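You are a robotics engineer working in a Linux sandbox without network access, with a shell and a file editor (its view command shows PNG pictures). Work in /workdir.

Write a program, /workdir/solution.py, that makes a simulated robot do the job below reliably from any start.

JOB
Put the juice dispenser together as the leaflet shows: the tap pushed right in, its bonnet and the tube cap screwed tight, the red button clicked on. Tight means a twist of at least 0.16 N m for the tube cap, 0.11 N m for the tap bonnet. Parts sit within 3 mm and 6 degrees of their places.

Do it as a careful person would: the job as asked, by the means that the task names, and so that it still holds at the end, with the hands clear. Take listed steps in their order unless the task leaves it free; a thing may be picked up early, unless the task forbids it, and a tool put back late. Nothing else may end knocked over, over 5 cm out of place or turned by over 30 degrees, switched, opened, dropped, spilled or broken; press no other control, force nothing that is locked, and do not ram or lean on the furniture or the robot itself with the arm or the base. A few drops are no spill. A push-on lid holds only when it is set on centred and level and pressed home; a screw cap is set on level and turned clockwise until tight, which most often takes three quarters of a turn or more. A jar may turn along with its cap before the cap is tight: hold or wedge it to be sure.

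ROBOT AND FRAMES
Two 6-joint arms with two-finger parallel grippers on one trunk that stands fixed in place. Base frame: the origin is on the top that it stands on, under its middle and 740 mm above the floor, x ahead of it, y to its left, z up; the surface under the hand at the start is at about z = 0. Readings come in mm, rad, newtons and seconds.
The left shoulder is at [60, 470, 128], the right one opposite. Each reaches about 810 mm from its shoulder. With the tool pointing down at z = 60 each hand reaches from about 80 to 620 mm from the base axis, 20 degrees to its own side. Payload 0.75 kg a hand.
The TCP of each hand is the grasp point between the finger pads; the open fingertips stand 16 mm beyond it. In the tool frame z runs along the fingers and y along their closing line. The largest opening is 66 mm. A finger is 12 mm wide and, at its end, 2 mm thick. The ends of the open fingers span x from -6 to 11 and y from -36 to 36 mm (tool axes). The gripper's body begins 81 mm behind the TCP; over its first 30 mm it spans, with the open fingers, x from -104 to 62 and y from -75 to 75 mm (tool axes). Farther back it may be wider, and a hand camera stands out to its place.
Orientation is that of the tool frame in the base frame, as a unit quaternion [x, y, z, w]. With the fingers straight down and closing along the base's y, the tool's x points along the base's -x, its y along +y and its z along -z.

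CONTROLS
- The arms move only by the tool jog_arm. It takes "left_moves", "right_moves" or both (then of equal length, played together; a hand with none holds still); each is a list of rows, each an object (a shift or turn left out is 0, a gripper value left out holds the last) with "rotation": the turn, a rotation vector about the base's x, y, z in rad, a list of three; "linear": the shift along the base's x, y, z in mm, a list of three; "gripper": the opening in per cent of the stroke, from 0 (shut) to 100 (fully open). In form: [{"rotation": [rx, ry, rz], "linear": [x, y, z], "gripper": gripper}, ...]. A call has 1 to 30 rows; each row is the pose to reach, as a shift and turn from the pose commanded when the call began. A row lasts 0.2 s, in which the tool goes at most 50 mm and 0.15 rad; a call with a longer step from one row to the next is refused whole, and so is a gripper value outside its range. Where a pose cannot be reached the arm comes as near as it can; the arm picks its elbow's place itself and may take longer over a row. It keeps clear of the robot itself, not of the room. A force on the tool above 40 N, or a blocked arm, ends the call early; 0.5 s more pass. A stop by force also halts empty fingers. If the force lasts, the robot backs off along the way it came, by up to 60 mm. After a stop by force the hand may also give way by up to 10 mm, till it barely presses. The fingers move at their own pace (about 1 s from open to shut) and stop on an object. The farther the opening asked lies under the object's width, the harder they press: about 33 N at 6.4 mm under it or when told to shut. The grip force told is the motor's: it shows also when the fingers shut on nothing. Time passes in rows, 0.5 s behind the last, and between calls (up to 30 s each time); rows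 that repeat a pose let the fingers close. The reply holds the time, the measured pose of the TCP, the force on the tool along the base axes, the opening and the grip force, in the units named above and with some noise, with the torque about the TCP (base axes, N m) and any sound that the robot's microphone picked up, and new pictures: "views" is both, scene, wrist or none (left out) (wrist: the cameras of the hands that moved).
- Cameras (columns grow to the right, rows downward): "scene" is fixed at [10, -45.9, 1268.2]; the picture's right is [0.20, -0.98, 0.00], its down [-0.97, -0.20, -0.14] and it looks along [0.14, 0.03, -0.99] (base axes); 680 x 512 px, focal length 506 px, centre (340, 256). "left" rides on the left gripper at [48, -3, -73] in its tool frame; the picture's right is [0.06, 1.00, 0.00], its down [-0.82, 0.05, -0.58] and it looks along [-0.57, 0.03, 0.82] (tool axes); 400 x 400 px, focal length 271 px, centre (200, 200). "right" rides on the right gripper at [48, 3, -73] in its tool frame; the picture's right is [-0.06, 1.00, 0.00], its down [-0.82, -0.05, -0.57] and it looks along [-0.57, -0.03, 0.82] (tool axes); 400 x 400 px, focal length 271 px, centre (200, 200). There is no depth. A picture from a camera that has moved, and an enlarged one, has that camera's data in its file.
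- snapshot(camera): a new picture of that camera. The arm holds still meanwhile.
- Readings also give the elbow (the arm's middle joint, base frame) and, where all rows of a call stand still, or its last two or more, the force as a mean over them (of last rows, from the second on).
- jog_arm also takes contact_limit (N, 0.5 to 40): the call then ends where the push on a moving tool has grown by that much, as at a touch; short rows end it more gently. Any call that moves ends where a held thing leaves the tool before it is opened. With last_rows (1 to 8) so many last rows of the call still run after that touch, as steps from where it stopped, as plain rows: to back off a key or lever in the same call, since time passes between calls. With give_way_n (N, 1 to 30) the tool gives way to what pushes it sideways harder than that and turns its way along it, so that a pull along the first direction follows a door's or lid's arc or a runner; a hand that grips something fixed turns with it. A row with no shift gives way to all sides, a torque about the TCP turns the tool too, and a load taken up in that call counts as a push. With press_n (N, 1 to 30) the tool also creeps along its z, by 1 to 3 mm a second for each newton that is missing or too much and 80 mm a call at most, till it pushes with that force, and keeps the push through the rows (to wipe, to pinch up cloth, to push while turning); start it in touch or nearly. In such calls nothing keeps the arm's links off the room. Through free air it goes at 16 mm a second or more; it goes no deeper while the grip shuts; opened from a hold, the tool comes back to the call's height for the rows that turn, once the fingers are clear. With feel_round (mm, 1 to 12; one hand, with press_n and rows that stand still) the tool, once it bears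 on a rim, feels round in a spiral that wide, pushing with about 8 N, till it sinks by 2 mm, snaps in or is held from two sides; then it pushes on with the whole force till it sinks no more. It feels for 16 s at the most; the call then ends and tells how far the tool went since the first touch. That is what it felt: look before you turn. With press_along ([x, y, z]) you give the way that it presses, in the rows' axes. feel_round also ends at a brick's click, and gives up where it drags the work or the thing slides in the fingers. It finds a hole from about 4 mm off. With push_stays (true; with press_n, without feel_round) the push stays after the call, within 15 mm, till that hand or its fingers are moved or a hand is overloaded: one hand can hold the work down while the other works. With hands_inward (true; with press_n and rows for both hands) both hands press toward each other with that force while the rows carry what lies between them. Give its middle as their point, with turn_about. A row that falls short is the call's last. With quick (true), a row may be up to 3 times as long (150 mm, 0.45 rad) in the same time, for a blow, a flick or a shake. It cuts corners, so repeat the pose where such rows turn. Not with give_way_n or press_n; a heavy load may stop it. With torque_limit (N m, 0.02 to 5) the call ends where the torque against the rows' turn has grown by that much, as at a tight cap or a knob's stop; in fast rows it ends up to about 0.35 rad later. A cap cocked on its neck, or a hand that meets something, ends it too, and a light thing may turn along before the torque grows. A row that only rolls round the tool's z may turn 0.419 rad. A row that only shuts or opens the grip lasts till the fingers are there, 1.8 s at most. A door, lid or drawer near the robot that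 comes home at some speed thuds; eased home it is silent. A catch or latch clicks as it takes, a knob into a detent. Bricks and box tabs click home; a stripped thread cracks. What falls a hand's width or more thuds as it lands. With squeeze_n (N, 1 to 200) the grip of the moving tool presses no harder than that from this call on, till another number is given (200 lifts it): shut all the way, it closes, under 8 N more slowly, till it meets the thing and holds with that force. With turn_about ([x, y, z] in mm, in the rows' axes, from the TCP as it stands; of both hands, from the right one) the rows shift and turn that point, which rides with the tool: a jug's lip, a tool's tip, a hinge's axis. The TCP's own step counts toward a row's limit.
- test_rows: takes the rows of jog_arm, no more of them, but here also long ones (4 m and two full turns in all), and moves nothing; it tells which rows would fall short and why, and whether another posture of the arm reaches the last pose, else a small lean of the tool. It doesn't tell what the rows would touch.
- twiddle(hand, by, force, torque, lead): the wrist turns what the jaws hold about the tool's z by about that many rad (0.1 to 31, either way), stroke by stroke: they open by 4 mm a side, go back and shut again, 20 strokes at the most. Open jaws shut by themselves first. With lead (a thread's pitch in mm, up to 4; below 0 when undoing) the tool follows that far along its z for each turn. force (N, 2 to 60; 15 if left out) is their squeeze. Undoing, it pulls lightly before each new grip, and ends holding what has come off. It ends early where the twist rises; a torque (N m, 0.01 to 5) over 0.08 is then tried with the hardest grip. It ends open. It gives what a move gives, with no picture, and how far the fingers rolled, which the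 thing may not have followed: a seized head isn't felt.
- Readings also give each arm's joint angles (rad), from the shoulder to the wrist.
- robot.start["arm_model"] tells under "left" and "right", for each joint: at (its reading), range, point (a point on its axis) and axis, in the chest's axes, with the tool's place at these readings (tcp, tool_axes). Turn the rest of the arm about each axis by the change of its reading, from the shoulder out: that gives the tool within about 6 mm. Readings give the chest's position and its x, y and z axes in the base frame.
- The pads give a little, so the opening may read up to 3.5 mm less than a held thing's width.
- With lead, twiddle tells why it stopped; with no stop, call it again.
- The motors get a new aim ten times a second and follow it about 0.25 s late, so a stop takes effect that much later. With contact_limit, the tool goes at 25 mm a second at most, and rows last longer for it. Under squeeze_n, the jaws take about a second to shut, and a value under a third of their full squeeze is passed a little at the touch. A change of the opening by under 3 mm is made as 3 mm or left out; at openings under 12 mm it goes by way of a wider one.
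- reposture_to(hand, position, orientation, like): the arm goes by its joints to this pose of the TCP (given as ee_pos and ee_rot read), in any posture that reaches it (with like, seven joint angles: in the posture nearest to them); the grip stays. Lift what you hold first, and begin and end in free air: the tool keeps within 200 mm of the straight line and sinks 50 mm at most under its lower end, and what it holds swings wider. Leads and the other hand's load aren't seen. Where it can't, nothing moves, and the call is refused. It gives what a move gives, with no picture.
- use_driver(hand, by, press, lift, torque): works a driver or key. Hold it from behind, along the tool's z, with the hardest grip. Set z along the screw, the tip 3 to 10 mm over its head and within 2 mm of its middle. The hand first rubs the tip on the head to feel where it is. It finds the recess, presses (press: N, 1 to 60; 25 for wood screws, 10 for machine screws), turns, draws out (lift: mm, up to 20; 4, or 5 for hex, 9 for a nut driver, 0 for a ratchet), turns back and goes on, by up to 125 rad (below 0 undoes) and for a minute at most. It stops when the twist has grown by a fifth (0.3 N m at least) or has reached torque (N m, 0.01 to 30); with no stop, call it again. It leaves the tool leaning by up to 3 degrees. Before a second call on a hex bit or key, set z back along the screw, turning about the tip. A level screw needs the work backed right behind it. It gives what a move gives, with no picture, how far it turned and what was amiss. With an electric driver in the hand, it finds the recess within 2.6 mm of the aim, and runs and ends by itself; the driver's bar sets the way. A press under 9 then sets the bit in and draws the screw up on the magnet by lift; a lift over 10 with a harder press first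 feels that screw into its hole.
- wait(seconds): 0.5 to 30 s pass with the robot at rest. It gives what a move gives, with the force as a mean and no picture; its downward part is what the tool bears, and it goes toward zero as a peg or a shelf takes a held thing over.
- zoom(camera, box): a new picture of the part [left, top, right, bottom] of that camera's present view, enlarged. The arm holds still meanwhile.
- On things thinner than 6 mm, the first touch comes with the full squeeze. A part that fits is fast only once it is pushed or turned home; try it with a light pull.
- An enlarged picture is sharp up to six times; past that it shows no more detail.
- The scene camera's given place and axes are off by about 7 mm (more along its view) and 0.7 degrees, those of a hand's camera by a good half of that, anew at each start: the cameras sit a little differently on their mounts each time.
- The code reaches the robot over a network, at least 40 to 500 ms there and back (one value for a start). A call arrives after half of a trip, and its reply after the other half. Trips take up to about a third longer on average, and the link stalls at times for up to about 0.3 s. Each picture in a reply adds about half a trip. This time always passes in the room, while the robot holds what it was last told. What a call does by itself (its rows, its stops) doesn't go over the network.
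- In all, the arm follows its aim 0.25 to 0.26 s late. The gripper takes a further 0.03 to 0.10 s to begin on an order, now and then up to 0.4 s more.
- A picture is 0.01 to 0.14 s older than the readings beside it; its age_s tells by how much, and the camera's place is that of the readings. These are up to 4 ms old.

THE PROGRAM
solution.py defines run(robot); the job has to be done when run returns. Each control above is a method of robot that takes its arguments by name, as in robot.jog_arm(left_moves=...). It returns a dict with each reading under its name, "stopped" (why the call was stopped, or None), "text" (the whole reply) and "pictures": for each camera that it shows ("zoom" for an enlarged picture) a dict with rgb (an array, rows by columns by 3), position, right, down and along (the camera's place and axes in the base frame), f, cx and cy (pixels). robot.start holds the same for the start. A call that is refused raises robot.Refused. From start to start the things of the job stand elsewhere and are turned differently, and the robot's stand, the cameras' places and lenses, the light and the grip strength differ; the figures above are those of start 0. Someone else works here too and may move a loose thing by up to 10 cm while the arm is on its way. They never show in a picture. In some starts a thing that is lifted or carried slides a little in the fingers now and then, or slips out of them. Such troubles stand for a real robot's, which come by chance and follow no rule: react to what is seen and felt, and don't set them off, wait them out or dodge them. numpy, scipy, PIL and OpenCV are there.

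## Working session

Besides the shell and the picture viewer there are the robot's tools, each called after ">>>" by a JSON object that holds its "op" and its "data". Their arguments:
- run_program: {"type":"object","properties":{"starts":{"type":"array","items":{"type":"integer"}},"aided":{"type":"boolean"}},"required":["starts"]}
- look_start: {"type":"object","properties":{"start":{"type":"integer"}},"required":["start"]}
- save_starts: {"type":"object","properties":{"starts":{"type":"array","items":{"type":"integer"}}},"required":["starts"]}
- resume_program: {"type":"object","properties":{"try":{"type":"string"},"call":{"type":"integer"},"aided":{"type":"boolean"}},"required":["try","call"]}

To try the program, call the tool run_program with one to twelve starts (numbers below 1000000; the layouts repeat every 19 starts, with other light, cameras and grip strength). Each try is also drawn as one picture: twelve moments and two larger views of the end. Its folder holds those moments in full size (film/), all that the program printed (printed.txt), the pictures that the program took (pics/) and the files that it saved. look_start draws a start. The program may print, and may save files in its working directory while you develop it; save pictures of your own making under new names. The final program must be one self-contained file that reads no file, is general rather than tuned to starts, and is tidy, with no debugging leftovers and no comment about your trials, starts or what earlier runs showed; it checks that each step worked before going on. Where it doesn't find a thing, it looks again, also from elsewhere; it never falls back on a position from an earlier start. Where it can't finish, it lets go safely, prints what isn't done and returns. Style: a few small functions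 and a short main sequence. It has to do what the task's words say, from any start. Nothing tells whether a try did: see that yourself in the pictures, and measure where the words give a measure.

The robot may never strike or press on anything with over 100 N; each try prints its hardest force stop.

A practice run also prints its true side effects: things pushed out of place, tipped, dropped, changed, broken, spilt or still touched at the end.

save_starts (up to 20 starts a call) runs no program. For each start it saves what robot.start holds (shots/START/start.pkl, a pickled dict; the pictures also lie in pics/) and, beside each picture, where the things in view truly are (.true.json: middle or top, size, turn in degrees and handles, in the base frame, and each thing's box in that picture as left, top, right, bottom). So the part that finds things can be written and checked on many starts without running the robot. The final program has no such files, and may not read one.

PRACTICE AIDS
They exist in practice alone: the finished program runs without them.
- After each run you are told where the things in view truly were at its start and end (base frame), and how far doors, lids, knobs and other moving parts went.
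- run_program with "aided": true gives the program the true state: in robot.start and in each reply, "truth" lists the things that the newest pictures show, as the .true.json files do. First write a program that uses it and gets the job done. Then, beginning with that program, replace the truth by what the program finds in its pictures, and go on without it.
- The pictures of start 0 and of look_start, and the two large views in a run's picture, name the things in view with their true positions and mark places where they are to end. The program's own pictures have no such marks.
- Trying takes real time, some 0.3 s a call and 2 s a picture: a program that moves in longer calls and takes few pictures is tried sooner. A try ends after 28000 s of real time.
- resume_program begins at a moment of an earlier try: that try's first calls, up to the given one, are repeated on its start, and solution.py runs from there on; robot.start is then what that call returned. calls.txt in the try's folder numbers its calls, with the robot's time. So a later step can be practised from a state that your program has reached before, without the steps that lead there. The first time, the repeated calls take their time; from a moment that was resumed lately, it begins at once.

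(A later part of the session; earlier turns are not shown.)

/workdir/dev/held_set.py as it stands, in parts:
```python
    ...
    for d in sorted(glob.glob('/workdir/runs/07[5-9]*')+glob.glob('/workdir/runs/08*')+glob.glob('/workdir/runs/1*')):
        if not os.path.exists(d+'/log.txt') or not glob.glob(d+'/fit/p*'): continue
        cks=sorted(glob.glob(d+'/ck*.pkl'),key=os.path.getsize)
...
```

>>> {"op": "run_program", "data": {"starts": [300,301,302,303,304,305,306,307,308,309,310,311]}}

```text
start 300: the program ran to its end; ended at 3184 s after 1605 calls; force stops 0; side effects: none; picture: runs/103_start300/film.png
truly, at the start (base frame, mm): dispenser stand middle [306.0, 50.0, 74.0], turned -90.0 degrees; drip pan middle [266.0, 395.0, 8.0], turned -150.0 degrees; drip grid middle [411.0, 517.0, 11.0], turned 132.0 degrees; cooling block middle [4.0, 175.0, 11.0], turned -100.0 degrees; juice tank middle [473.0, 233.0, 60.0], turned -109.0 degrees; tap body middle [124.0, -95.0, 12.0], turned 170.0 degrees; valve plunger middle [204.0, -280.0, 35.0], turned -89.0 degrees; ice tube middle [349.0, -135.0, 60.0], turned 125.0 degrees; tank lid middle [353.0, -270.0, 24.0], turned -87.0 degrees; tap bonnet middle [118.0, -8.0, 8.0], turned 118.0 degrees; tap button middle [12.0, -243.0, 8.0], turned 55.0 degrees; tube cap middle [220.0, -87.0, 8.0], turned -173.0 degrees; tap holder middle [225.0, -245.0, 14.0], turned -89.0 degrees; leaflet middle [550.0, -274.0, 133.0], turned -90.0 degrees
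truly, at the end (base frame, mm): dispenser stand middle [234.0, 57.0, 74.0], turned -100.0 degrees; drip pan middle [157.0, 69.0, 14.0], turned 81.0 degrees; drip grid middle [158.0, 70.0, 21.0], turned 81.0 degrees; cooling block middle [277.0, 50.0, 123.0], turned -100.0 degrees; juice tank middle [265.0, 50.0, 195.0], turned -101.0 degrees; tap body middle [178.0, 67.0, 150.0], turned -101.0 degrees; ice tube middle [277.0, 48.0, 199.0], turned 155.0 degrees; tank lid middle [276.0, 48.0, 272.0], turned 103.0 degrees; tap bonnet middle [156.0, 71.0, 174.0], turned 58.0 degrees; tap button middle [155.0, 72.0, 196.0], turned -152.0 degrees; tube cap middle [277.0, 48.0, 255.0], turned -57.0 degrees
pan: the bonnet is not where it was
grid: the grid does not sit in its place
tap: the tap does not sit in its place
button: the button is not properly in the hand
button: the button is not properly in the hand

start 301: the program ran to its end; ended at 2352 s after 1189 calls; force stops 0; side effects: none; picture: runs/103_start301/film.png
truly, at the start (base frame, mm): dispenser stand middle [215.0, -18.0, 74.0], turned -103.0 degrees; drip pan middle [481.0, 12.0, 8.0], turned -77.0 degrees; drip grid middle [195.0, 154.0, 11.0], turned 150.0 degrees; cooling block middle [174.0, 347.0, 11.0], turned -171.0 degrees; juice tank middle [375.0, 314.0, 60.0], turned -27.0 degrees; tap body middle [367.0, -488.0, 12.0], turned 29.0 degrees; valve plunger middle [135.0, -342.0, 35.0], turned -112.0 degrees; ice tube middle [467.0, -103.0, 60.0], turned -118.0 degrees; tank lid middle [360.0, -320.0, 24.0], turned -101.0 degrees; tap bonnet middle [168.0, -184.0, 8.0], turned 80.0 degrees; tap button middle [185.0, -425.0, 8.0], turned -87.0 degrees; tube cap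 middle [336.0, -194.0, 8.0], turned -1.0 degrees; tap holder middle [167.0, -317.0, 14.0], turned -112.0 degrees; leaflet middle [565.0, -388.0, 133.0], turned -90.0 degrees
truly, at the end (base frame, mm): dispenser stand middle [203.0, 69.0, 74.0], turned -92.0 degrees; drip pan middle [126.0, 71.0, 14.0], turned 87.0 degrees; drip grid middle [126.0, 72.0, 21.0], turned 88.0 degrees; cooling block middle [247.0, 67.0, 123.0], turned -92.0 degrees; juice tank middle [236.0, 66.0, 195.0], turned -93.0 degrees; tap body middle [148.0, 71.0, 150.0], turned -93.0 degrees; ice tube middle [248.0, 66.0, 199.0], turned 173.0 degrees; tank lid middle [247.0, 65.0, 272.0], turned 96.0 degrees; tap bonnet middle [125.0, 72.0, 174.0], turned -109.0 degrees; tap button middle [124.0, 72.0, 196.0], turned 174.0 degrees; tube cap middle [248.0, 66.0, 255.0], turned 17.0 degrees
pan: the stand is not where it was

start 302: the program ran to its end; ended at 2594 s after 1533 calls; force stops 0; side effects: none; picture: runs/103_start302/film.png
truly, at the start (base frame, mm): dispenser stand middle [510.0, 62.0, 74.0], turned -88.0 degrees; drip pan middle [200.0, 231.0, 8.0], turned 42.0 degrees; drip grid middle [155.0, 16.0, 11.0], turned 84.0 degrees; cooling block middle [251.0, 441.0, 11.0], turned -33.0 degrees; juice tank middle [421.0, 279.0, 60.0], turned 141.0 degrees; tap body middle [297.0, 44.0, 12.0], turned -90.0 degrees; valve plunger middle [214.0, -275.0, 35.0], turned -96.0 degrees; ice tube middle [442.0, -169.0, 60.0], turned 143.0 degrees; tank lid middle [368.0, -388.0, 24.0], turned -3.0 degrees; tap bonnet middle [176.0, -137.0, 8.0], turned 158.0 degrees; tap button middle [95.0, -332.0, 8.0], turned -142.0 degrees; tube cap middle [332.0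, -40.0, 8.0], turned -117.0 degrees; tap holder middle [238.0, -242.0, 14.0], turned -96.0 degrees; leaflet middle [629.0, -280.0, 133.0], turned -90.0 degrees
truly, at the end (base frame, mm): dispenser stand middle [205.0, 67.0, 74.0], turned -94.0 degrees; drip pan middle [129.0, 72.0, 14.0], turned -94.0 degrees; drip grid middle [129.0, 71.0, 21.0], turned 85.0 degrees; cooling block middle [249.0, 65.0, 123.0], turned -94.0 degrees; juice tank middle [238.0, 65.0, 195.0], turned -94.0 degrees; tap body middle [149.0, 71.0, 150.0], turned -94.0 degrees; ice tube middle [249.0, 64.0, 199.0], turned -123.0 degrees; tank lid middle [249.0, 65.0, 272.0], turned 164.0 degrees; tap bonnet middle [127.0, 73.0, 174.0], turned 120.0 degrees; tap button middle [126.0, 74.0, 196.0], turned 66.0 degrees; tube cap middle [249.0, 64.0, 255.0], turned -55.0 degrees

start 303: the program ran to its end; ended at 2573 s after 1296 calls; force stops 0; side effects: none; picture: runs/103_start303/film.png
truly, at the start (base frame, mm): dispenser stand middle [379.0, -7.0, 74.0], turned -73.0 degrees; drip pan middle [177.0, -2.0, 8.0], turned 97.0 degrees; drip grid middle [309.0, 251.0, 11.0], turned 103.0 degrees; cooling block middle [166.0, 259.0, 11.0], turned 102.0 degrees; juice tank middle [459.0, 344.0, 60.0], turned 61.0 degrees; tap body middle [246.0, -453.0, 12.0], turned -28.0 degrees; valve plunger middle [249.0, -290.0, 35.0], turned -90.0 degrees; ice tube middle [430.0, -182.0, 60.0], turned -71.0 degrees; tank lid middle [412.0, -371.0, 24.0], turned 177.0 degrees; tap bonnet middle [81.0, -177.0, 8.0], turned -112.0 degrees; tap button middle [174.0, -338.0, 8.0], turned -49.0 degrees; tube cap middle [358.0, -209.0, 8.0], turned 92.0 degrees; tap holder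 middle [270.0, -255.0, 14.0], turned -90.0 degrees; leaflet middle [629.0, -280.0, 133.0], turned -90.0 degrees
truly, at the end (base frame, mm): dispenser stand middle [202.0, 68.0, 74.0], turned -88.0 degrees; drip pan middle [123.0, 65.0, 14.0], turned 91.0 degrees; drip grid middle [123.0, 65.0, 21.0], turned -89.0 degrees; cooling block middle [245.0, 70.0, 123.0], turned 92.0 degrees; juice tank middle [235.0, 68.0, 195.0], turned -89.0 degrees; tap body middle [146.0, 66.0, 150.0], turned -89.0 degrees; ice tube middle [246.0, 67.0, 199.0], turned 152.0 degrees; tank lid middle [246.0, 68.0, 272.0], turned -32.0 degrees; tap bonnet middle [123.0, 66.0, 174.0], turned 179.0 degrees; tap button middle [122.0, 66.0, 196.0], turned -170.0 degrees; tube cap middle [246.0, 67.0, 255.0], turned 151.0 degrees
pan: the stand is not where it was

start 304: the program ran to its end; ended at 1487 s after 495 calls; force stops 0; side effects: none; picture: runs/103_start304/film.png
truly, at the start (base frame, mm): dispenser stand middle [343.0, -10.0, 74.0], turned 88.0 degrees; drip pan middle [176.0, 210.0, 8.0], turned 147.0 degrees; drip grid middle [243.0, 354.0, 11.0], turned 5.0 degrees; cooling block middle [270.0, 510.0, 11.0], turned -48.0 degrees; juice tank middle [421.0, 207.0, 60.0], turned -122.0 degrees; tap body middle [290.0, -359.0, 12.0], turned 2.0 degrees; valve plunger middle [185.0, -282.0, 35.0], turned -72.0 degrees; ice tube middle [451.0, -146.0, 60.0], turned 159.0 degrees; tank lid middle [442.0, -293.0, 24.0], turned -85.0 degrees; tap bonnet middle [121.0, 9.0, 8.0], turned -121.0 degrees; tube cap middle [308.0, -145.0, 8.0], turned -84.0 degrees; tap holder middle [194.0, -242.0, 14.0], turned -72.0 degrees
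truly, at the end (base frame, mm): dispenser stand middle [241.0, 61.0, 74.0], turned 90.0 degrees; drip pan middle [337.0, 79.0, 20.0], turned 88.0 degrees; drip grid middle [243.0, 354.0, 11.0], turned 5.0 degrees; cooling block middle [270.0, 510.0, 11.0], turned -48.0 degrees; juice tank middle [478.0, 275.0, 60.0], turned -173.0 degrees; tap body middle [290.0, -359.0, 12.0], turned 2.0 degrees; valve plunger middle [185.0, -282.0, 35.0], turned -72.0 degrees; ice tube middle [451.0, -146.0, 60.0], turned 159.0 degrees; tank lid middle [442.0, -293.0, 24.0], turned -85.0 degrees; tap bonnet middle [104.0, -84.0, 8.0], turned -85.0 degrees; tap button middle [350.0, -421.0, 8.0], turned 14.0 degrees; tube cap middle [308.0, -145.0, 8.0], turned -84.0 degrees
pan: stopped in row 5 (left hand): the held thing left the tool; the commanded pose is now the measured one
pan: the pan is not properly in the hand
pan: no arm can move the pan as needed
pan: no arm can move the pan as needed
pan: no arm can move the pan as needed
pan: no arm can move the pan as needed
pan: no arm can move the pan as needed
pan: no arm can move the pan as needed
Stopped: too much goes wrong with the pan. Not done: fit the drip pan, fit the drip grid, fit the cooling block, bring the stand within reach, fit the tank, push the tap in, fit the plunger, set the bonnet on, screw the bonnet tight, click the button on, fit the ice tube, set the cap on, screw the cap tight, square the tap up, put the lid on

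start 305: the program ran to its end; ended at 2738 s after 1491 calls; force stops 0; side effects: none; picture: runs/103_start305/film.png
truly, at the start (base frame, mm): dispenser stand middle [365.0, -35.0, 74.0], turned -77.0 degrees; drip pan middle [178.0, -92.0, 8.0], turned -72.0 degrees; drip grid middle [167.0, 119.0, 11.0], turned 57.0 degrees; cooling block middle [127.0, 285.0, 11.0], turned 170.0 degrees; juice tank middle [380.0, 291.0, 60.0], turned 95.0 degrees; tap body middle [178.0, -371.0, 12.0], turned 89.0 degrees; valve plunger middle [249.0, -340.0, 35.0], turned -90.0 degrees; ice tube middle [410.0, -194.0, 60.0], turned -65.0 degrees; tank lid middle [418.0, -360.0, 24.0], turned 101.0 degrees; tap bonnet middle [278.0, -176.0, 8.0], turned -70.0 degrees; tap button middle [98.0, -336.0, 8.0], turned -157.0 degrees; tube cap middle [340.0, -190.0, 8.0], turned -90.0 degrees; tap holder middle [270.0, -305.0, 14.0], turned -90.0 degrees; leaflet middle [624.0, -321.0, 133.0], turned -90.0 degrees
truly, at the end (base frame, mm): dispenser stand middle [210.0, 66.0, 74.0], turned -90.0 degrees; drip pan middle [131.0, 66.0, 14.0], turned 90.0 degrees; drip grid middle [132.0, 65.0, 21.0], turned 89.0 degrees; cooling block middle [255.0, 66.0, 123.0], turned 90.0 degrees; juice tank middle [244.0, 66.0, 195.0], turned -91.0 degrees; tap body middle [156.0, 68.0, 150.0], turned -91.0 degrees; ice tube middle [256.0, 66.0, 199.0], turned -130.0 degrees; tank lid middle [255.0, 66.0, 272.0], turned -51.0 degrees; tap bonnet middle [133.0, 68.0, 174.0], turned -50.0 degrees; tap button middle [132.0, 69.0, 196.0], turned 52.0 degrees; tube cap middle [256.0, 66.0, 255.0], turned -62.0 degrees
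pan: the stand is not where it was
grid: stopped in row 5 (left hand): the held thing left the tool; the commanded pose is now the measured one
tap: the tap does not sit in its place

start 306: the program ran to its end; ended at 1924 s after 1107 calls; force stops 0; side effects: none; picture: runs/103_start306/film.png
truly, at the start (base frame, mm): dispenser stand middle [373.0, 45.0, 74.0], turned 95.0 degrees; drip pan middle [213.0, 259.0, 8.0], turned -30.0 degrees; drip grid middle [426.0, 452.0, 11.0], turned 128.0 degrees; cooling block middle [275.0, 420.0, 11.0], turned 26.0 degrees; juice tank middle [425.0, 251.0, 60.0], turned 43.0 degrees; tap body middle [75.0, -295.0, 12.0], turned -84.0 degrees; valve plunger middle [179.0, -186.0, 35.0], turned -94.0 degrees; ice tube middle [469.0, -141.0, 60.0], turned 11.0 degrees; tank lid middle [392.0, -323.0, 24.0], turned -11.0 degrees; tap bonnet middle [309.0, -100.0, 8.0], turned 16.0 degrees; tube cap middle [397.0, -89.0, 8.0], turned 92.0 degrees; tap holder middle [202.0, -152.0, 14.0], turned -94.0 degrees; leaflet middle [618.0, -216.0, 133.0], turned -88.0 degrees
truly, at the end (base frame, mm): dispenser stand middle [236.0, 57.0, 74.0], turned 89.0 degrees; drip pan middle [314.0, 57.0, 14.0], turned 89.0 degrees; drip grid middle [315.0, 57.0, 21.0], turned 89.0 degrees; cooling block middle [192.0, 58.0, 123.0], turned -91.0 degrees; juice tank middle [202.0, 57.0, 195.0], turned 89.0 degrees; tap body middle [291.0, 55.0, 150.0], turned 89.0 degrees; ice tube middle [191.0, 58.0, 199.0], turned -41.0 degrees; tank lid middle [190.0, 57.0, 272.0], turned -153.0 degrees; tap bonnet middle [314.0, 55.0, 174.0], turned 17.0 degrees; tap button middle [315.0, 54.0, 196.0], turned 171.0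 degrees; tube cap middle [191.0, 58.0, 255.0], turned 167.0 degrees

start 307: the program ran to its end; ended at 2165 s after 1160 calls; force stops 0; side effects: none; picture: runs/103_start307/film.png
truly, at the start (base frame, mm): dispenser stand middle [339.0, 7.0, 74.0], turned 96.0 degrees; drip pan middle [345.0, 457.0, 8.0], turned 34.0 degrees; drip grid middle [269.0, 258.0, 11.0], turned 147.0 degrees; cooling block middle [218.0, 457.0, 11.0], turned 135.0 degrees; juice tank middle [517.0, 222.0, 60.0], turned 47.0 degrees; tap body middle [86.0, -99.0, 12.0], turned -109.0 degrees; valve plunger middle [247.0, -249.0, 35.0], turned -85.0 degrees; ice tube middle [440.0, -158.0, 60.0], turned -175.0 degrees; tank lid middle [396.0, -374.0, 24.0], turned -4.0 degrees; tap bonnet middle [170.0, -171.0, 8.0], turned -52.0 degrees; tap button middle [153.0, -333.0, 8.0], turned 81.0 degrees; tube cap middle [387.0, -258.0, 8.0], turned -176.0 degrees; tap holder middle [265.0, -213.0, 14.0], turned -85.0 degrees; leaflet middle [629.0, -250.0, 133.0], turned -90.0 degrees
truly, at the end (base frame, mm): dispenser stand middle [242.0, 54.0, 74.0], turned 89.0 degrees; drip pan middle [321.0, 52.0, 14.0], turned 89.0 degrees; drip grid middle [320.0, 53.0, 21.0], turned -91.0 degrees; cooling block middle [199.0, 54.0, 123.0], turned -91.0 degrees; juice tank middle [209.0, 54.0, 195.0], turned 89.0 degrees; tap body middle [297.0, 52.0, 150.0], turned 89.0 degrees; ice tube middle [197.0, 54.0, 199.0], turned -41.0 degrees; tank lid middle [197.0, 53.0, 272.0], turned -125.0 degrees; tap bonnet middle [320.0, 52.0, 174.0], turned 89.0 degrees; tap button middle [321.0, 52.0, 196.0], turned -72.0 degrees; tube cap middle [197.0, 54.0, 255.0],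 turned 157.0 degrees
tap: the tap does not sit in its place

start 308: the program ran to its end; ended at 2592 s after 1306 calls; force stops 0; side effects: none; picture: runs/103_start308/film.png
truly, at the start (base frame, mm): dispenser stand middle [368.0, -1.0, 74.0], turned -88.0 degrees; drip pan middle [385.0, 202.0, 8.0], turned 166.0 degrees; drip grid middle [227.0, 157.0, 11.0], turned 66.0 degrees; cooling block middle [277.0, 345.0, 11.0], turned -179.0 degrees; juice tank middle [602.0, 241.0, 60.0], turned 60.0 degrees; tap body middle [175.0, -41.0, 12.0], turned -152.0 degrees; valve plunger middle [221.0, -271.0, 35.0], turned -77.0 degrees; ice tube middle [456.0, -172.0, 60.0], turned -8.0 degrees; tank lid middle [398.0, -418.0, 24.0], turned 69.0 degrees; tap bonnet middle [331.0, -133.0, 8.0], turned 47.0 degrees; tap button middle [165.0, -341.0, 8.0], turned 96.0 degrees; tube cap middle [338.0, -248.0, 8.0], turned 111.0 degrees; tap holder middle [234.0, -232.0, 14.0], turned -77.0 degrees; leaflet middle [629.0, -280.0, 133.0], turned -90.0 degrees
truly, at the end (base frame, mm): dispenser stand middle [205.0, 59.0, 74.0], turned -92.0 degrees; drip pan middle [127.0, 63.0, 14.0], turned -91.0 degrees; drip grid middle [128.0, 63.0, 21.0], turned 88.0 degrees; cooling block middle [249.0, 58.0, 123.0], turned 89.0 degrees; juice tank middle [238.0, 57.0, 195.0], turned -92.0 degrees; tap body middle [149.0, 59.0, 150.0], turned -92.0 degrees; ice tube middle [250.0, 56.0, 199.0], turned 64.0 degrees; tank lid middle [249.0, 56.0, 272.0], turned -33.0 degrees; tap bonnet middle [127.0, 60.0, 174.0], turned -117.0 degrees; tap button middle [126.0, 60.0, 196.0], turned -74.0 degrees; tube cap middle [250.0, 56.0, 255.0], turned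 112.0 degrees
tap: the tap is not properly in the hand
tap: stopped in row 1 (right hand): the held thing left the tool; the commanded pose is now the measured one
tap: stopped in row 5 (right hand): the held thing left the tool; the commanded pose is now the measured one

start 309: the program ran to its end; ended at 2120 s after 1105 calls; force stops 0; side effects: none; picture: runs/103_start309/film.png
truly, at the start (base frame, mm): dispenser stand middle [384.0, 0.0, 74.0], turned -87.0 degrees; drip pan middle [146.0, 101.0, 8.0], turned 57.0 degrees; drip grid middle [179.0, 314.0, 11.0], turned 144.0 degrees; cooling block middle [450.0, 429.0, 11.0], turned 3.0 degrees; juice tank middle [413.0, 243.0, 60.0], turned 47.0 degrees; tap body middle [277.0, -440.0, 12.0], turned -134.0 degrees; valve plunger middle [270.0, -291.0, 35.0], turned -79.0 degrees; ice tube middle [423.0, -146.0, 60.0], turned -16.0 degrees; tank lid middle [433.0, -276.0, 24.0], turned -87.0 degrees; tap bonnet middle [211.0, -121.0, 8.0], turned -15.0 degrees; tap button middle [86.0, -204.0, 8.0], turned 114.0 degrees; tube cap middle [327.0, -131.0, 8.0], turned -19.0 degrees; tap holder middle [284.0, -252.0, 14.0], turned -79.0 degrees
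truly, at the end (base frame, mm): dispenser stand middle [206.0, 60.0, 74.0], turned -86.0 degrees; drip pan middle [129.0, 53.0, 14.0], turned 94.0 degrees; drip grid middle [128.0, 52.0, 21.0], turned 94.0 degrees; cooling block middle [250.0, 64.0, 123.0], turned -85.0 degrees; juice tank middle [238.0, 61.0, 195.0], turned -85.0 degrees; tap body middle [150.0, 54.0, 150.0], turned -85.0 degrees; ice tube middle [250.0, 62.0, 199.0], turned -96.0 degrees; tank lid middle [249.0, 62.0, 272.0], turned 49.0 degrees; tap bonnet middle [127.0, 52.0, 174.0], turned -162.0 degrees; tap button middle [126.0, 52.0, 196.0], turned -31.0 degrees; tube cap middle [250.0, 62.0, 255.0], turned 30.0 degrees

start 310: the program ran to its end; ended at 2256 s after 1255 calls; force stops 0; side effects: none; picture: runs/103_start310/film.png
truly, at the start (base frame, mm): dispenser stand middle [375.0, -4.0, 74.0], turned -79.0 degrees; drip pan middle [200.0, 200.0, 8.0], turned -69.0 degrees; drip grid middle [447.0, 391.0, 11.0], turned 180.0 degrees; cooling block middle [233.0, 351.0, 11.0], turned -156.0 degrees; juice tank middle [532.0, 216.0, 60.0], turned 139.0 degrees; tap body middle [282.0, -165.0, 12.0], turned -162.0 degrees; valve plunger middle [191.0, -297.0, 35.0], turned -91.0 degrees; ice tube middle [429.0, -166.0, 60.0], turned -76.0 degrees; tank lid middle [370.0, -319.0, 24.0], turned 90.0 degrees; tap bonnet middle [198.0, -127.0, 8.0], turned 69.0 degrees; tap button middle [173.0, -385.0, 8.0], turned 147.0 degrees; tube cap middle [354.0, -155.0, 8.0], turned -79.0 degrees; tap holder middle [213.0, -262.0, 14.0], turned -91.0 degrees; leaflet middle [627.0, -265.0, 133.0], turned -91.0 degrees
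truly, at the end (base frame, mm): dispenser stand middle [205.0, 58.0, 74.0], turned -92.0 degrees; drip pan middle [127.0, 61.0, 14.0], turned -91.0 degrees; drip grid middle [127.0, 60.0, 21.0], turned 89.0 degrees; cooling block middle [249.0, 57.0, 123.0], turned 89.0 degrees; juice tank middle [238.0, 56.0, 195.0], turned -92.0 degrees; tap body middle [149.0, 59.0, 150.0], turned -92.0 degrees; ice tube middle [250.0, 55.0, 199.0], turned 32.0 degrees; tank lid middle [249.0, 55.0, 272.0], turned -71.0 degrees; tap bonnet middle [127.0, 60.0, 174.0], turned -74.0 degrees; tap button middle [126.0, 61.0, 196.0], turned -13.0 degrees; tube cap middle [250.0, 55.0, 255.0], turned -1.0 degrees
grid: the grid does not sit in its place

start 311: the program ran to its end; ended at 2582 s after 1241 calls; force stops 0; side effects: none; picture: runs/103_start311/film.png
truly, at the start (base frame, mm): dispenser stand middle [285.0, -23.0, 74.0], turned 87.0 degrees; drip pan middle [302.0, 156.0, 8.0], turned -53.0 degrees; drip grid middle [153.0, 356.0, 11.0], turned -97.0 degrees; cooling block middle [79.0, 166.0, 11.0], turned -172.0 degrees; juice tank middle [363.0, 329.0, 60.0], turned -54.0 degrees; tap body middle [44.0, -154.0, 12.0], turned 56.0 degrees; valve plunger middle [205.0, -348.0, 35.0], turned -93.0 degrees; ice tube middle [483.0, -41.0, 60.0], turned 28.0 degrees; tank lid middle [367.0, -323.0, 24.0], turned 78.0 degrees; tap bonnet middle [167.0, -177.0, 8.0], turned -76.0 degrees; tap button middle [244.0, -478.0, 8.0], turned 111.0 degrees; tube cap middle [359.0, -176.0, 8.0], turned -59.0 degrees; tap holder middle [227.0, -314.0, 14.0], turned -93.0 degrees; leaflet middle [575.0, -320.0, 133.0], turned -92.0 degrees
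truly, at the end (base frame, mm): dispenser stand middle [245.0, 59.0, 74.0], turned 97.0 degrees; drip pan middle [322.0, 71.0, 14.0], turned -82.0 degrees; drip grid middle [322.0, 72.0, 21.0], turned 98.0 degrees; cooling block middle [201.0, 54.0, 123.0], turned -83.0 degrees; juice tank middle [211.0, 54.0, 195.0], turned 97.0 degrees; tap body middle [299.0, 65.0, 150.0], turned 97.0 degrees; ice tube middle [200.0, 53.0, 199.0], turned 149.0 degrees; tank lid middle [200.0, 53.0, 272.0], turned -144.0 degrees; tap bonnet middle [322.0, 68.0, 174.0], turned 167.0 degrees; tap button middle [323.0, 68.0, 196.0], turned 27.0 degrees; tube cap middle [200.0, 53.0, 255.0], turned -151.0 degrees
grid: the grid does not show at its place
```

```bash
cd /workdir; ls runs/103_start304 runs/103_start304/film; ls runs/103_start304/pics | wc -l; sed -n 1,20p runs/103_start304/calls.txt; grep -n "left the tool" runs/103_start304/calls.txt
```

```text
runs/103_start304:
calls.txt
film
film.png
pics
printed.txt
solution.py

runs/103_start304/film:
00_0s.png
01_39s.png
02_91s.png
03_140s.png
04_247s.png
05_350s.png
06_435s.png
07_614s.png
08_885s.png
09_1171s.png
10_1323s.png
11_1487s.png
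262
1 4.9 s jog_arm
2 10.6 s jog_arm
3 12.8 s jog_arm
4 13.1 s snapshot
5 15.5 s jog_arm
6 15.8 s snapshot
7 18.2 s jog_arm
8 18.4 s snapshot
9 21.1 s jog_arm
10 21.3 s snapshot
11 23.3 s jog_arm
12 23.5 s snapshot
13 25.6 s jog_arm
14 25.8 s snapshot
15 28.2 s jog_arm
16 30.3 s jog_arm
17 30.6 s snapshot
18 33.0 s jog_arm
19 33.2 s snapshot
20 35.7 s jog_arm
```

View /workdir/runs/103_start304/film.png

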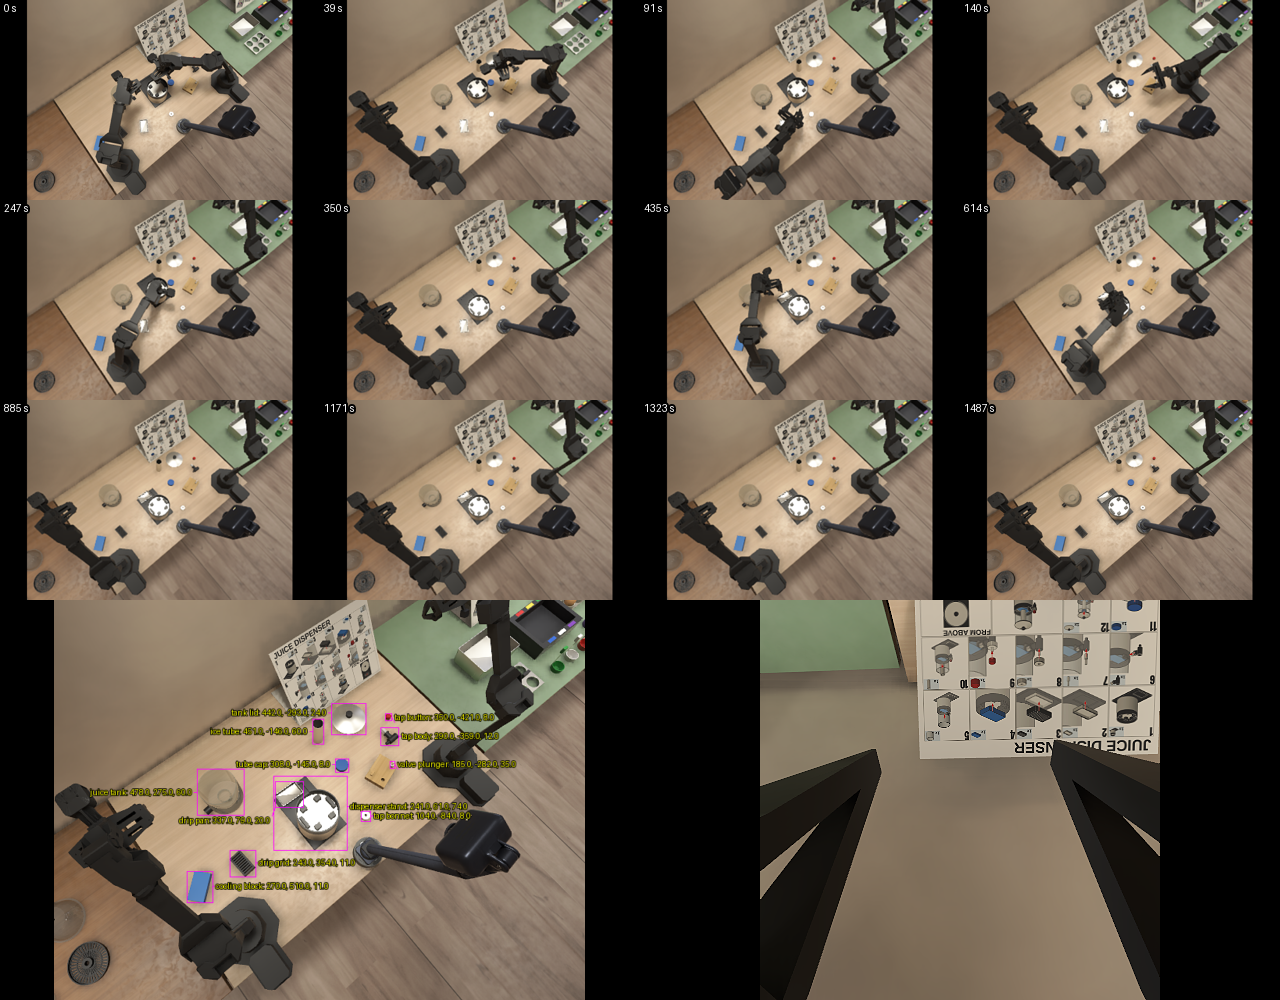

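```bash
cd /workdir; cat dev/raw.py; awk '{print $1,$2,$4}' runs/103_start304/calls.txt | tr '\n' ';' | sed 's/jog_arm/j/g; s/snapshot/S/g' | cut -c1500-7000
```

```text
# raw.py RUN "[idx]" size : raw crop next to overlay
import sys,glob,pickle
from dbg import *
class V(View):
    def __init__(s,a):
        s.rgb,s.f,s.centre=a['rgb'],a['f'],a['centre']; s.size=np.array(s.rgb.shape[1::-1])
        s.image=cv2.GaussianBlur(16*np.sqrt(s.rgb.astype(np.float32)+8),(0,0),0.7)
        s.mask=a['mask'].astype(np.uint8); s.blockers=[(sol.MODELS[n],p) for n,p in a['blockers']]; s.maps=None; s.table=None; s.stance=None; s.jaws=sol.between_fingers(1),np.eye(4)
def crop(view,model,pose,size=450,text='',pad=1.4,draw=True):
    uv=view.project(model,pose,5)[2]; c=(uv.min(0)+uv.max(0))/2; r=max(np.ptp(uv,axis=0).max()/2*pad,25); s=size/2/r
    im=cv2.warpAffine(((view.rgb/255.)**.7*255).astype(np.uint8),np.array([[s,0,size/2-s*c[0]],[0,s,size/2-s*c[1]]]),(size,size),flags=cv2.INTER_CUBIC)
    if draw:
        for u,v in (uv-c)*s+size/2: cv2.circle(im,(int(round(u*8)),int(round(v*8))),9,(0,255,0),-1,cv2.LINE_AA,3)
    cv2.putText(im,text,(3,16),0,.5,(255,0,255),1,cv2.LINE_AA); return im
def load(run,n): return pickle.load(open(glob.glob('/workdir/runs/*%s*/fit/p%03d_*.pkl'%(run,n))[-1],'rb'))
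if __name__=='__main__':
    size=int(sys.argv[3]); ims=[]
    for n in eval(sys.argv[2]):
        a=load(sys.argv[1],n); v=V(a)
        ims.append(np.vstack([crop(v,MODELS[a['name']],a['pose'],size,'%d %s'%(n,a['name']),draw=d) for d in(0,1)]))
    cv2.imwrite('/workdir/pics/a.png',np.hstack(ims)[...,::-1])
;138 305.2 S;139 308.1 j;140 313.6 j;141 318.2 j;142 318.5 S;143 320.7 j;144 321.7 j;145 321.9 S;146 324.0 j;147 324.9 j;148 326.3 j;149 328.1 j;150 328.3 S;151 332.5 j;152 332.7 S;153 336.1 j;154 337.0 j;155 338.0 j;156 338.9 j;157 339.9 j;158 340.8 j;159 342.1 j;160 343.7 j;161 346.1 j;162 346.3 S;163 350.3 j;164 357.3 j;165 360.8 j;166 361.0 S;167 363.0 j;168 363.2 S;169 365.2 j;170 366.1 j;171 367.7 j;172 369.5 j;173 369.7 S;174 377.8 j;175 384.4 j;176 384.6 S;177 387.4 j;178 388.4 j;179 389.5 j;180 390.4 j;181 391.9 j;182 397.7 j;183 398.6 j;184 399.8 j;185 403.9 j;186 404.1 S;187 412.1 j;188 416.2 j;189 416.5 S;190 417.6 j;191 424.4 j;192 429.9 j;193 434.7 j;194 434.9 zoom;195 441.8 j;196 442.1 zoom;197 449.5 j;198 456.0 j;199 456.2 zoom;200 457.7 j;201 464.5 j;202 467.4 j;203 471.1 j;204 471.4 S;205 478.6 j;206 481.1 j;207 481.3 S;208 488.3 j;209 494.6 j;210 494.9 S;211 496.0 j;212 501.5 j;213 505.3 j;214 505.5 S;215 512.2 j;216 512.4 S;217 519.5 j;218 526.3 j;219 527.4 j;220 527.6 S;221 528.7 j;222 535.5 j;223 540.2 j;224 545.9 j;225 546.2 S;226 548.2 j;227 548.4 S;228 550.4 j;229 551.3 j;230 553.0 j;231 554.8 j;232 555.1 S;233 556.3 j;234 557.5 j;235 558.4 j;236 559.9 j;237 565.3 j;238 566.4 j;239 567.3 j;240 571.0 j;241 571.2 S;242 579.2 j;243 581.5 j;244 581.8 S;245 583.0 j;246 589.8 j;247 593.1 j;248 597.7 j;249 597.9 zoom;250 605.2 j;251 606.3 j;252 606.6 zoom;253 614.0 j;254 618.3 j;255 618.5 zoom;256 621.6 j;257 621.8 S;258 627.2 j;259 627.5 S;260 630.7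 j;261 630.9 S;262 637.8 j;263 644.6 j;264 646.6 j;265 646.8 S;266 653.8 j;267 658.6 j;268 663.5 j;269 663.8 S;270 670.0 j;271 670.2 S;272 674.5 j;273 674.7 S;274 676.1 j;275 682.9 j;276 684.4 j;277 688.1 j;278 688.3 S;279 695.3 j;280 696.5 j;281 696.7 S;282 700.3 j;283 700.5 S;284 701.6 j;285 708.4 j;286 712.9 j;287 742.2 j;288 743.1 j;289 744.0 j;290 745.0 j;291 749.3 j;292 749.5 S;293 757.5 j;294 761.4 j;295 761.7 S;296 762.9 j;297 769.6 j;298 774.5 j;299 779.4 j;300 779.6 zoom;301 786.5 j;302 786.8 zoom;303 790.2 j;304 790.5 zoom;305 791.9 j;306 796.9 j;307 800.2 j;308 800.4 S;309 806.7 j;310 807.0 S;311 811.4 j;312 811.6 S;313 813.0 j;314 819.7 j;315 821.1 j;316 825.1 j;317 825.3 S;318 832.5 j;319 834.4 j;320 834.8 S;321 841.9 j;322 848.6 j;323 848.9 S;324 850.1 j;325 855.2 j;326 884.5 j;327 885.5 j;328 886.4 j;329 887.4 j;330 891.7 j;331 891.9 S;332 899.9 j;333 902.8 j;334 903.0 S;335 904.2 j;336 910.9 j;337 914.9 j;338 919.6 j;339 919.9 zoom;340 926.0 j;341 926.3 zoom;342 932.6 j;343 932.8 zoom;344 934.1 j;345 940.9 j;346 943.8 j;347 947.1 j;348 947.3 S;349 954.6 j;350 956.0 j;351 956.3 S;352 960.3 j;353 960.5 S;354 961.8 j;355 968.5 j;356 972.1 j;357 975.9 j;358 976.1 S;359 983.3 j;360 984.4 j;361 984.6 S;362 987.8 j;363 988.0 S;364 989.1 j;365 995.9 j;366 1000.6 j;367 1029.9 j;368 1030.8 j;369 1031.8 j;370 1032.7 j;371 1037.1 j;372 1037.3 S;373 1045.0 j;374 1045.3 S;375 1046.5 j;376 1051.3 j;377 1056.0 j;378 1056.3 zoom;379 1063.5 j;380 1064.4 j;381 1064.6 zoom;382 1072.0 j;383 1079.0 j;384 1080.3 j;385 1080.5 zoom;386 1081.8 j;387 1088.7 j;388 1092.1 j;389 1095.5 j;390 1095.8 S;391 1102.8 j;392 1103.0 S;393 1107.8 j;394 1108.1 S;395 1109.5 j;396 1115.4 j;397 1119.3 j;398 1119.6 S;399 1126.8 j;400 1128.7 j;401 1128.9 S;402 1132.4 j;403 1132.6 S;404 1133.8 j;405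 1140.6 j;406 1144.3 j;407 1171.2 j;408 1172.1 j;409 1173.0 j;410 1174.0 j;411 1178.4 j;412 1178.6 S;413 1186.4 j;414 1190.0 j;415 1190.2 S;416 1191.4 j;417 1198.1 j;418 1203.7 j;419 1208.7 j;420 1208.9 zoom;421 1216.1 j;422 1217.6 j;423 1217.8 zoom;424 1225.4 j;425 1232.1 j;426 1233.2 j;427 1233.4 zoom;428 1234.8 j;429 1240.9 j;430 1244.3 j;431 1244.6 S;432 1250.9 j;433 1251.2 S;434 1255.3 j;435 1255.6 S;436 1256.8 j;437 1263.5 j;438 1267.7 j;439 1271.5 j;440 1271.7 S;441 1278.8 j;442 1279.9 j;443 1280.2 S;444 1283.7 j;445 1284.1 S;446 1285.2 j;447 1292.0 j;448 1296.1 j;449 1323.0 j;450 1323.9 j;451 1324.8 j;452 1325.7 j;453 1329.7 j;454 1329.9 S;455 1337.8 j;456 1340.2 j;457 1340.4 S;458 1341.6 j;459 1348.3 j;460 1352.0 j;461 1356.9 j;462 1357.1 zoom;463 1364.0 j;464 1364.2 zoom;465 1371.7 j;466 1378.4 j;467 1379.3 j;468 1379.5 zoom;469 1381.0 j;470 1387.7 j;471 1391.0 j;472 1394.2 j;473 1394.5 S;474 1401.7 j;475 1403.7 j;476 1403.9 S;477 1407.1 j;478 1407.4 S;479 1408.6 j;480 1415.3 j;481 1419.8 j;482 1423.3 j;483 1423.5 S;484 1429.0 j;485 1429.3 S;486 1436.4 j;487 1442.5 j;488 1442.8 S;489 1444.0 j;490 1450.7 j;491 1455.2 j;492 1483.7 j;493 1484.8 j;494 1485.9 j;495 1486.8 j;
```

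```bash
cd /workdir; cat > dev/pp.py <<'E'
# pp.py RUN "[call numbers]" cols size : montage of the program's own pictures
import sys,glob,cv2,numpy as np
run=sys.argv[1]; fs=sorted(glob.glob('/workdir/runs/*%s*/pics/*.png'%run))
calls=[l.split() for l in open(glob.glob('/workdir/runs/*%s*/calls.txt'%run)[0])]
nums=[int(c[0]) for c in calls if c[3] in('snapshot','zoom')]
fs=[f for f in fs if not f.split('/')[-1].startswith('000')]
fs.sort(key=lambda f:int(f.split('/')[-1].split('_')[0]))
cols,size=int(sys.argv[3]),int(sys.argv[4]); ims=[]
for n in eval(sys.argv[2]):
    if n in nums:
        im=cv2.resize(((cv2.imread(fs[nums.index(n)])/255.)**.7*255).astype(np.uint8),(size,size),interpolation=cv2.INTER_AREA); cv2.putText(im,str(n),(3,16),0,.55,(255,0,255),1,cv2.LINE_AA); ims.append(im)
while len(ims)%cols: ims.append(ims[0]*0)
cv2.imwrite('/workdir/pics/a.png',np.vstack([np.hstack(ims[i:i+cols]) for i in range(0,len(ims),cols)]))
E
python3 dev/pp.py 103_start304 "range(166,257)" 6 270
```

```text
(no output)
```

View /workdir/pics/a.png

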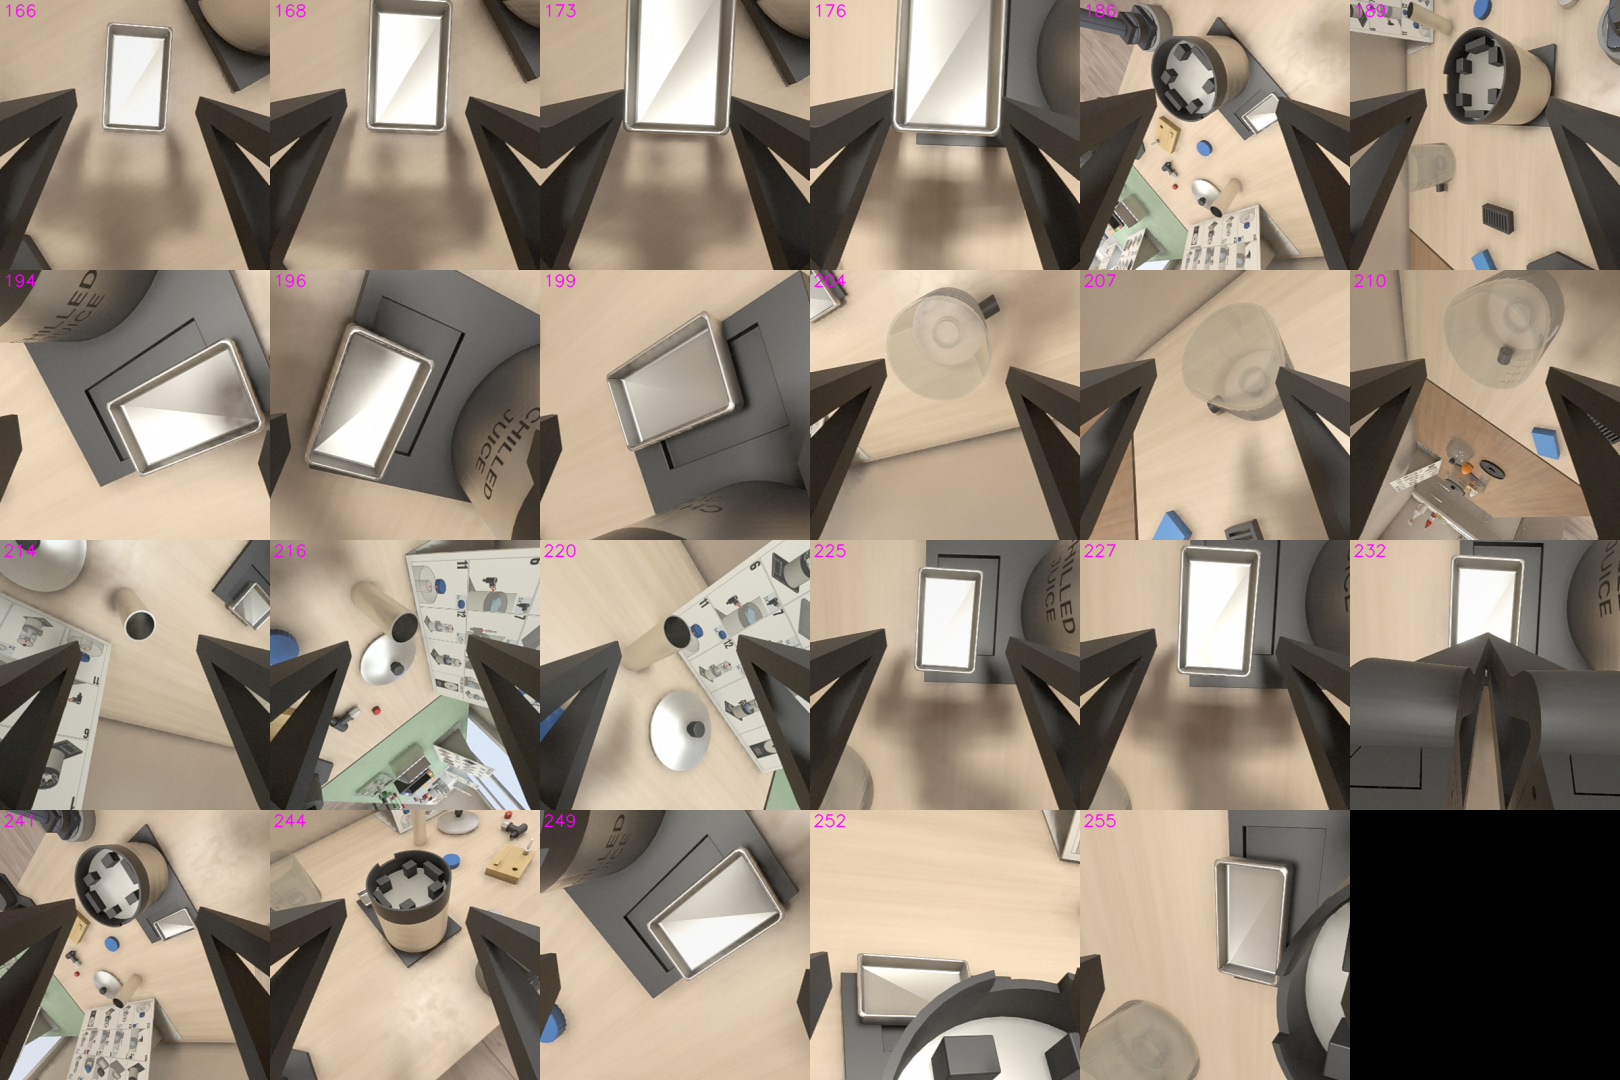

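```bash
cd /workdir; grep -H "XXXX" runs/*/log.txt | grep -E "left the tool|not properly" | sed 's/runs\///; s/\/log.txt//; s/the commanded pose is now the measured one//' | cut -c1-220 | tail -70; ls runs | tail -50 | tr '\n' ' '; df -h /workdir | tail -1
```

```text
068_start16:XXXX pick raised: the block is not properly in the hand ['pick', 'check_hold']
068_start16:XXXX pick raised: the block is not properly in the hand ['pick', 'check_hold']
068_start3:XXXX pick raised: the block is not properly in the hand ['pick', 'check_hold']
068_start3:XXXX pick raised: the block is not properly in the hand ['pick', 'check_hold']
068_start3:XXXX pick raised: the block is not properly in the hand ['pick', 'check_hold']
075_start76:XXXX pick raised: stopped in row 5 (right hand): the held thing left the tool;  ['pick', 'glide', 'follow', 'jog']
075_start87:XXXX insert raised: the bonnet is not properly in the hand ['insert', 'look_at_seat', 'check_hold']
077_start88:XXXX pick raised: stopped in row 5 (left hand): the held thing left the tool;  ['pick', 'glide', 'follow', 'jog']
077_start88:XXXX pick raised: stopped in row 5 (left hand): the held thing left the tool;  ['pick', 'glide', 'follow', 'jog']
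080_start102:XXXX pick raised: the grid is not properly in the hand ['pick', 'check_hold']
080_start102:XXXX put_down raised: the grid is not properly in the hand ['put_down', 'check_hold']
080_start103:XXXX pick raised: stopped in row 5 (left hand): the held thing left the tool;  ['pick', 'glide', 'follow', 'jog']
080_start105:XXXX pick raised: the plunger is not properly in the hand ['pick', 'check_hold', 'check_hold']
080_start108:XXXX pick raised: the plunger is not properly in the hand ['pick', 'check_hold', 'check_hold']
085_start111:XXXX insert raised: stopped in row 7 (left hand): the held thing left the tool;  ['insert', 'travel', 'follow', 'jog']
086_start113:XXXX pick raised: the tube is not properly in the hand ['pick', 'check_hold', 'check_hold']
086_start114:XXXX pick raised: the tube is not properly in the hand ['pick', 'check_hold', 'check_hold']
086_start115:XXXX pick raised: the tube is not properly in the hand ['pick', 'check_hold', 'check_hold']
086_start115:XXXX insert raised: stopped in row 3 (right hand): the held thing left the tool;  ['insert', 'travel', 'follow', 'jog']
086_start117:XXXX pick raised: the tube is not properly in the hand ['pick', 'check_hold', 'check_hold']
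098_start201:XXXX pick raised: the tank is not properly in the hand ['pick', 'check_hold']
100_start227:XXXX insert raised: the plunger is not properly in the hand ['insert', 'line_up', 'look_at_seat', 'check_hold']
100_start232:XXXX pick raised: stopped in row 5 (right hand): the held thing left the tool;  ['pick', 'glide', 'follow', 'jog']
102_start252:XXXX insert raised: stopped in row 6 (left hand): the held thing left the tool;  ['insert', 'travel', 'follow', 'jog']
102_start252:XXXX insert raised: stopped in row 5 (right hand): the held thing left the tool;  ['insert', 'travel', 'follow', 'jog']
102_start254:XXXX put_down raised: stopped in row 9 (left hand): the held thing left the tool;  ['put_down', 'travel', 'follow', 'jog']
102_start254:XXXX pick raised: stopped in row 5 (left hand): the held thing left the tool;  ['pick', 'glide', 'follow', 'jog']
102_start258:XXXX insert raised: the plunger is not properly in the hand ['insert', 'line_up', 'look_at_seat', 'check_hold']
102_start262:XXXX pick raised: stopped in row 5 (right hand): the held thing left the tool;  ['pick', 'glide', 'follow', 'jog']
087_start214 088_start202 089_start202 090_start202 091_start202 092_start202 093_start201 094_start201 095_start201 096_start201 097_start201 098_start201 099_start201 100_start220 100_start221 100_start222 100_start223 100_start224 100_start225 100_start226 100_start227 100_start228 100_start229 100_start231 100_start232 101_start232 102_start247 102_start249 102_start252 102_start253 102_start254 102_start255 102_start256 102_start257 102_start258 102_start262 102_start263 102_start265 103_start300 103_start301 103_start302 103_start303 103_start304 103_start305 103_start306 103_start307 103_start308 103_start309 103_start310 103_start311 /dev/vda        252G   20G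   62G  25% /
```

```bash
cd /workdir; cat > solution.py <<'E'
def run(robot):
    def show(r,tag):
        print(tag,r.get('left_ee_pos'),r.get('left_finger_gap'),r.get('left_contact_force'),r.get('stopped'),[(t['centre'],t['tilt'],t['foot_top_z']) for t in r.get('truth') or [] if t['name']=='drip pan'])
    show(robot.start,'start'); show(robot.snapshot(camera='left'),'snap')
    show(robot.jog_arm(left_moves=[{'gripper':0}]),'shut'); show(robot.snapshot(camera='left'),'snap')
    show(robot.jog_arm(left_moves=[{'linear':[0,0,10*k]} for k in (1,2,3,4,4)]),'lift'); show(robot.snapshot(camera='left'),'snap')
E
```

```text
(no output)
```

>>> {"op": "resume_program", "data": {"try": "103_start304", "call": 229, "aided": true}}

```text
start 304: the program ran to its end; ended at 556 s after 5 calls; force stops 0; side effects: none; picture: runs/104_start304/film.png
truly, at the start (base frame, mm): dispenser stand middle [343.0, -10.0, 74.0], turned 88.0 degrees; drip pan middle [176.0, 210.0, 8.0], turned 147.0 degrees; drip grid middle [243.0, 354.0, 11.0], turned 5.0 degrees; cooling block middle [270.0, 510.0, 11.0], turned -48.0 degrees; juice tank middle [421.0, 207.0, 60.0], turned -122.0 degrees; tap body middle [290.0, -359.0, 12.0], turned 2.0 degrees; valve plunger middle [185.0, -282.0, 35.0], turned -72.0 degrees; ice tube middle [451.0, -146.0, 60.0], turned 159.0 degrees; tank lid middle [442.0, -293.0, 24.0], turned -85.0 degrees; tap bonnet middle [121.0, 9.0, 8.0], turned -121.0 degrees; tube cap middle [308.0, -145.0, 8.0], turned -84.0 degrees; tap holder middle [194.0, -242.0, 14.0], turned -72.0 degrees
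truly, at the end (base frame, mm): dispenser stand middle [241.0, 61.0, 74.0], turned 90.0 degrees; drip pan middle [337.0, 79.0, 20.0], turned 88.0 degrees; drip grid middle [243.0, 354.0, 11.0], turned 5.0 degrees; cooling block middle [270.0, 510.0, 11.0], turned -48.0 degrees; juice tank middle [478.0, 275.0, 60.0], turned -173.0 degrees; tap body middle [290.0, -359.0, 12.0], turned 2.0 degrees; valve plunger middle [185.0, -282.0, 35.0], turned -72.0 degrees; ice tube middle [451.0, -146.0, 60.0], turned 159.0 degrees; tank lid middle [442.0, -293.0, 24.0], turned -85.0 degrees; tap bonnet middle [104.0, -84.0, 8.0], turned -85.0 degrees; tap button middle [350.0, -421.0, 8.0], turned 14.0 degrees; tube cap middle [308.0, -145.0, 8.0], turned -84.0 degrees; tap holder middle [194.0, -242.0, 14.0], turned -72.0 degrees
start [336.3, 110.0, 46.3] 65.9 [0.6, 0.2, 2.5] None [([337.0, 79.0, 20.0], 0, [12.0, 28.0])]
snap None None None None [([337.0, 79.0, 20.0], 0, [12.0, 28.0])]
shut [335.5, 109.8, 44.8] 0.0 [-0.6, 0.5, 1.5] None [([337.0, 79.0, 20.0], 0, [12.0, 28.0])]
snap None None None None [([337.0, 79.0, 20.0], 0, [12.0, 28.0])]
lift [333.1, 112.5, 72.4] 0.0 [0.5, -0.5, -3.8] None [([337.0, 79.0, 20.0], 0, [12.0, 28.0])]
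snap None None None None [([337.0, 79.0, 20.0], 0, [12.0, 28.0])]
```

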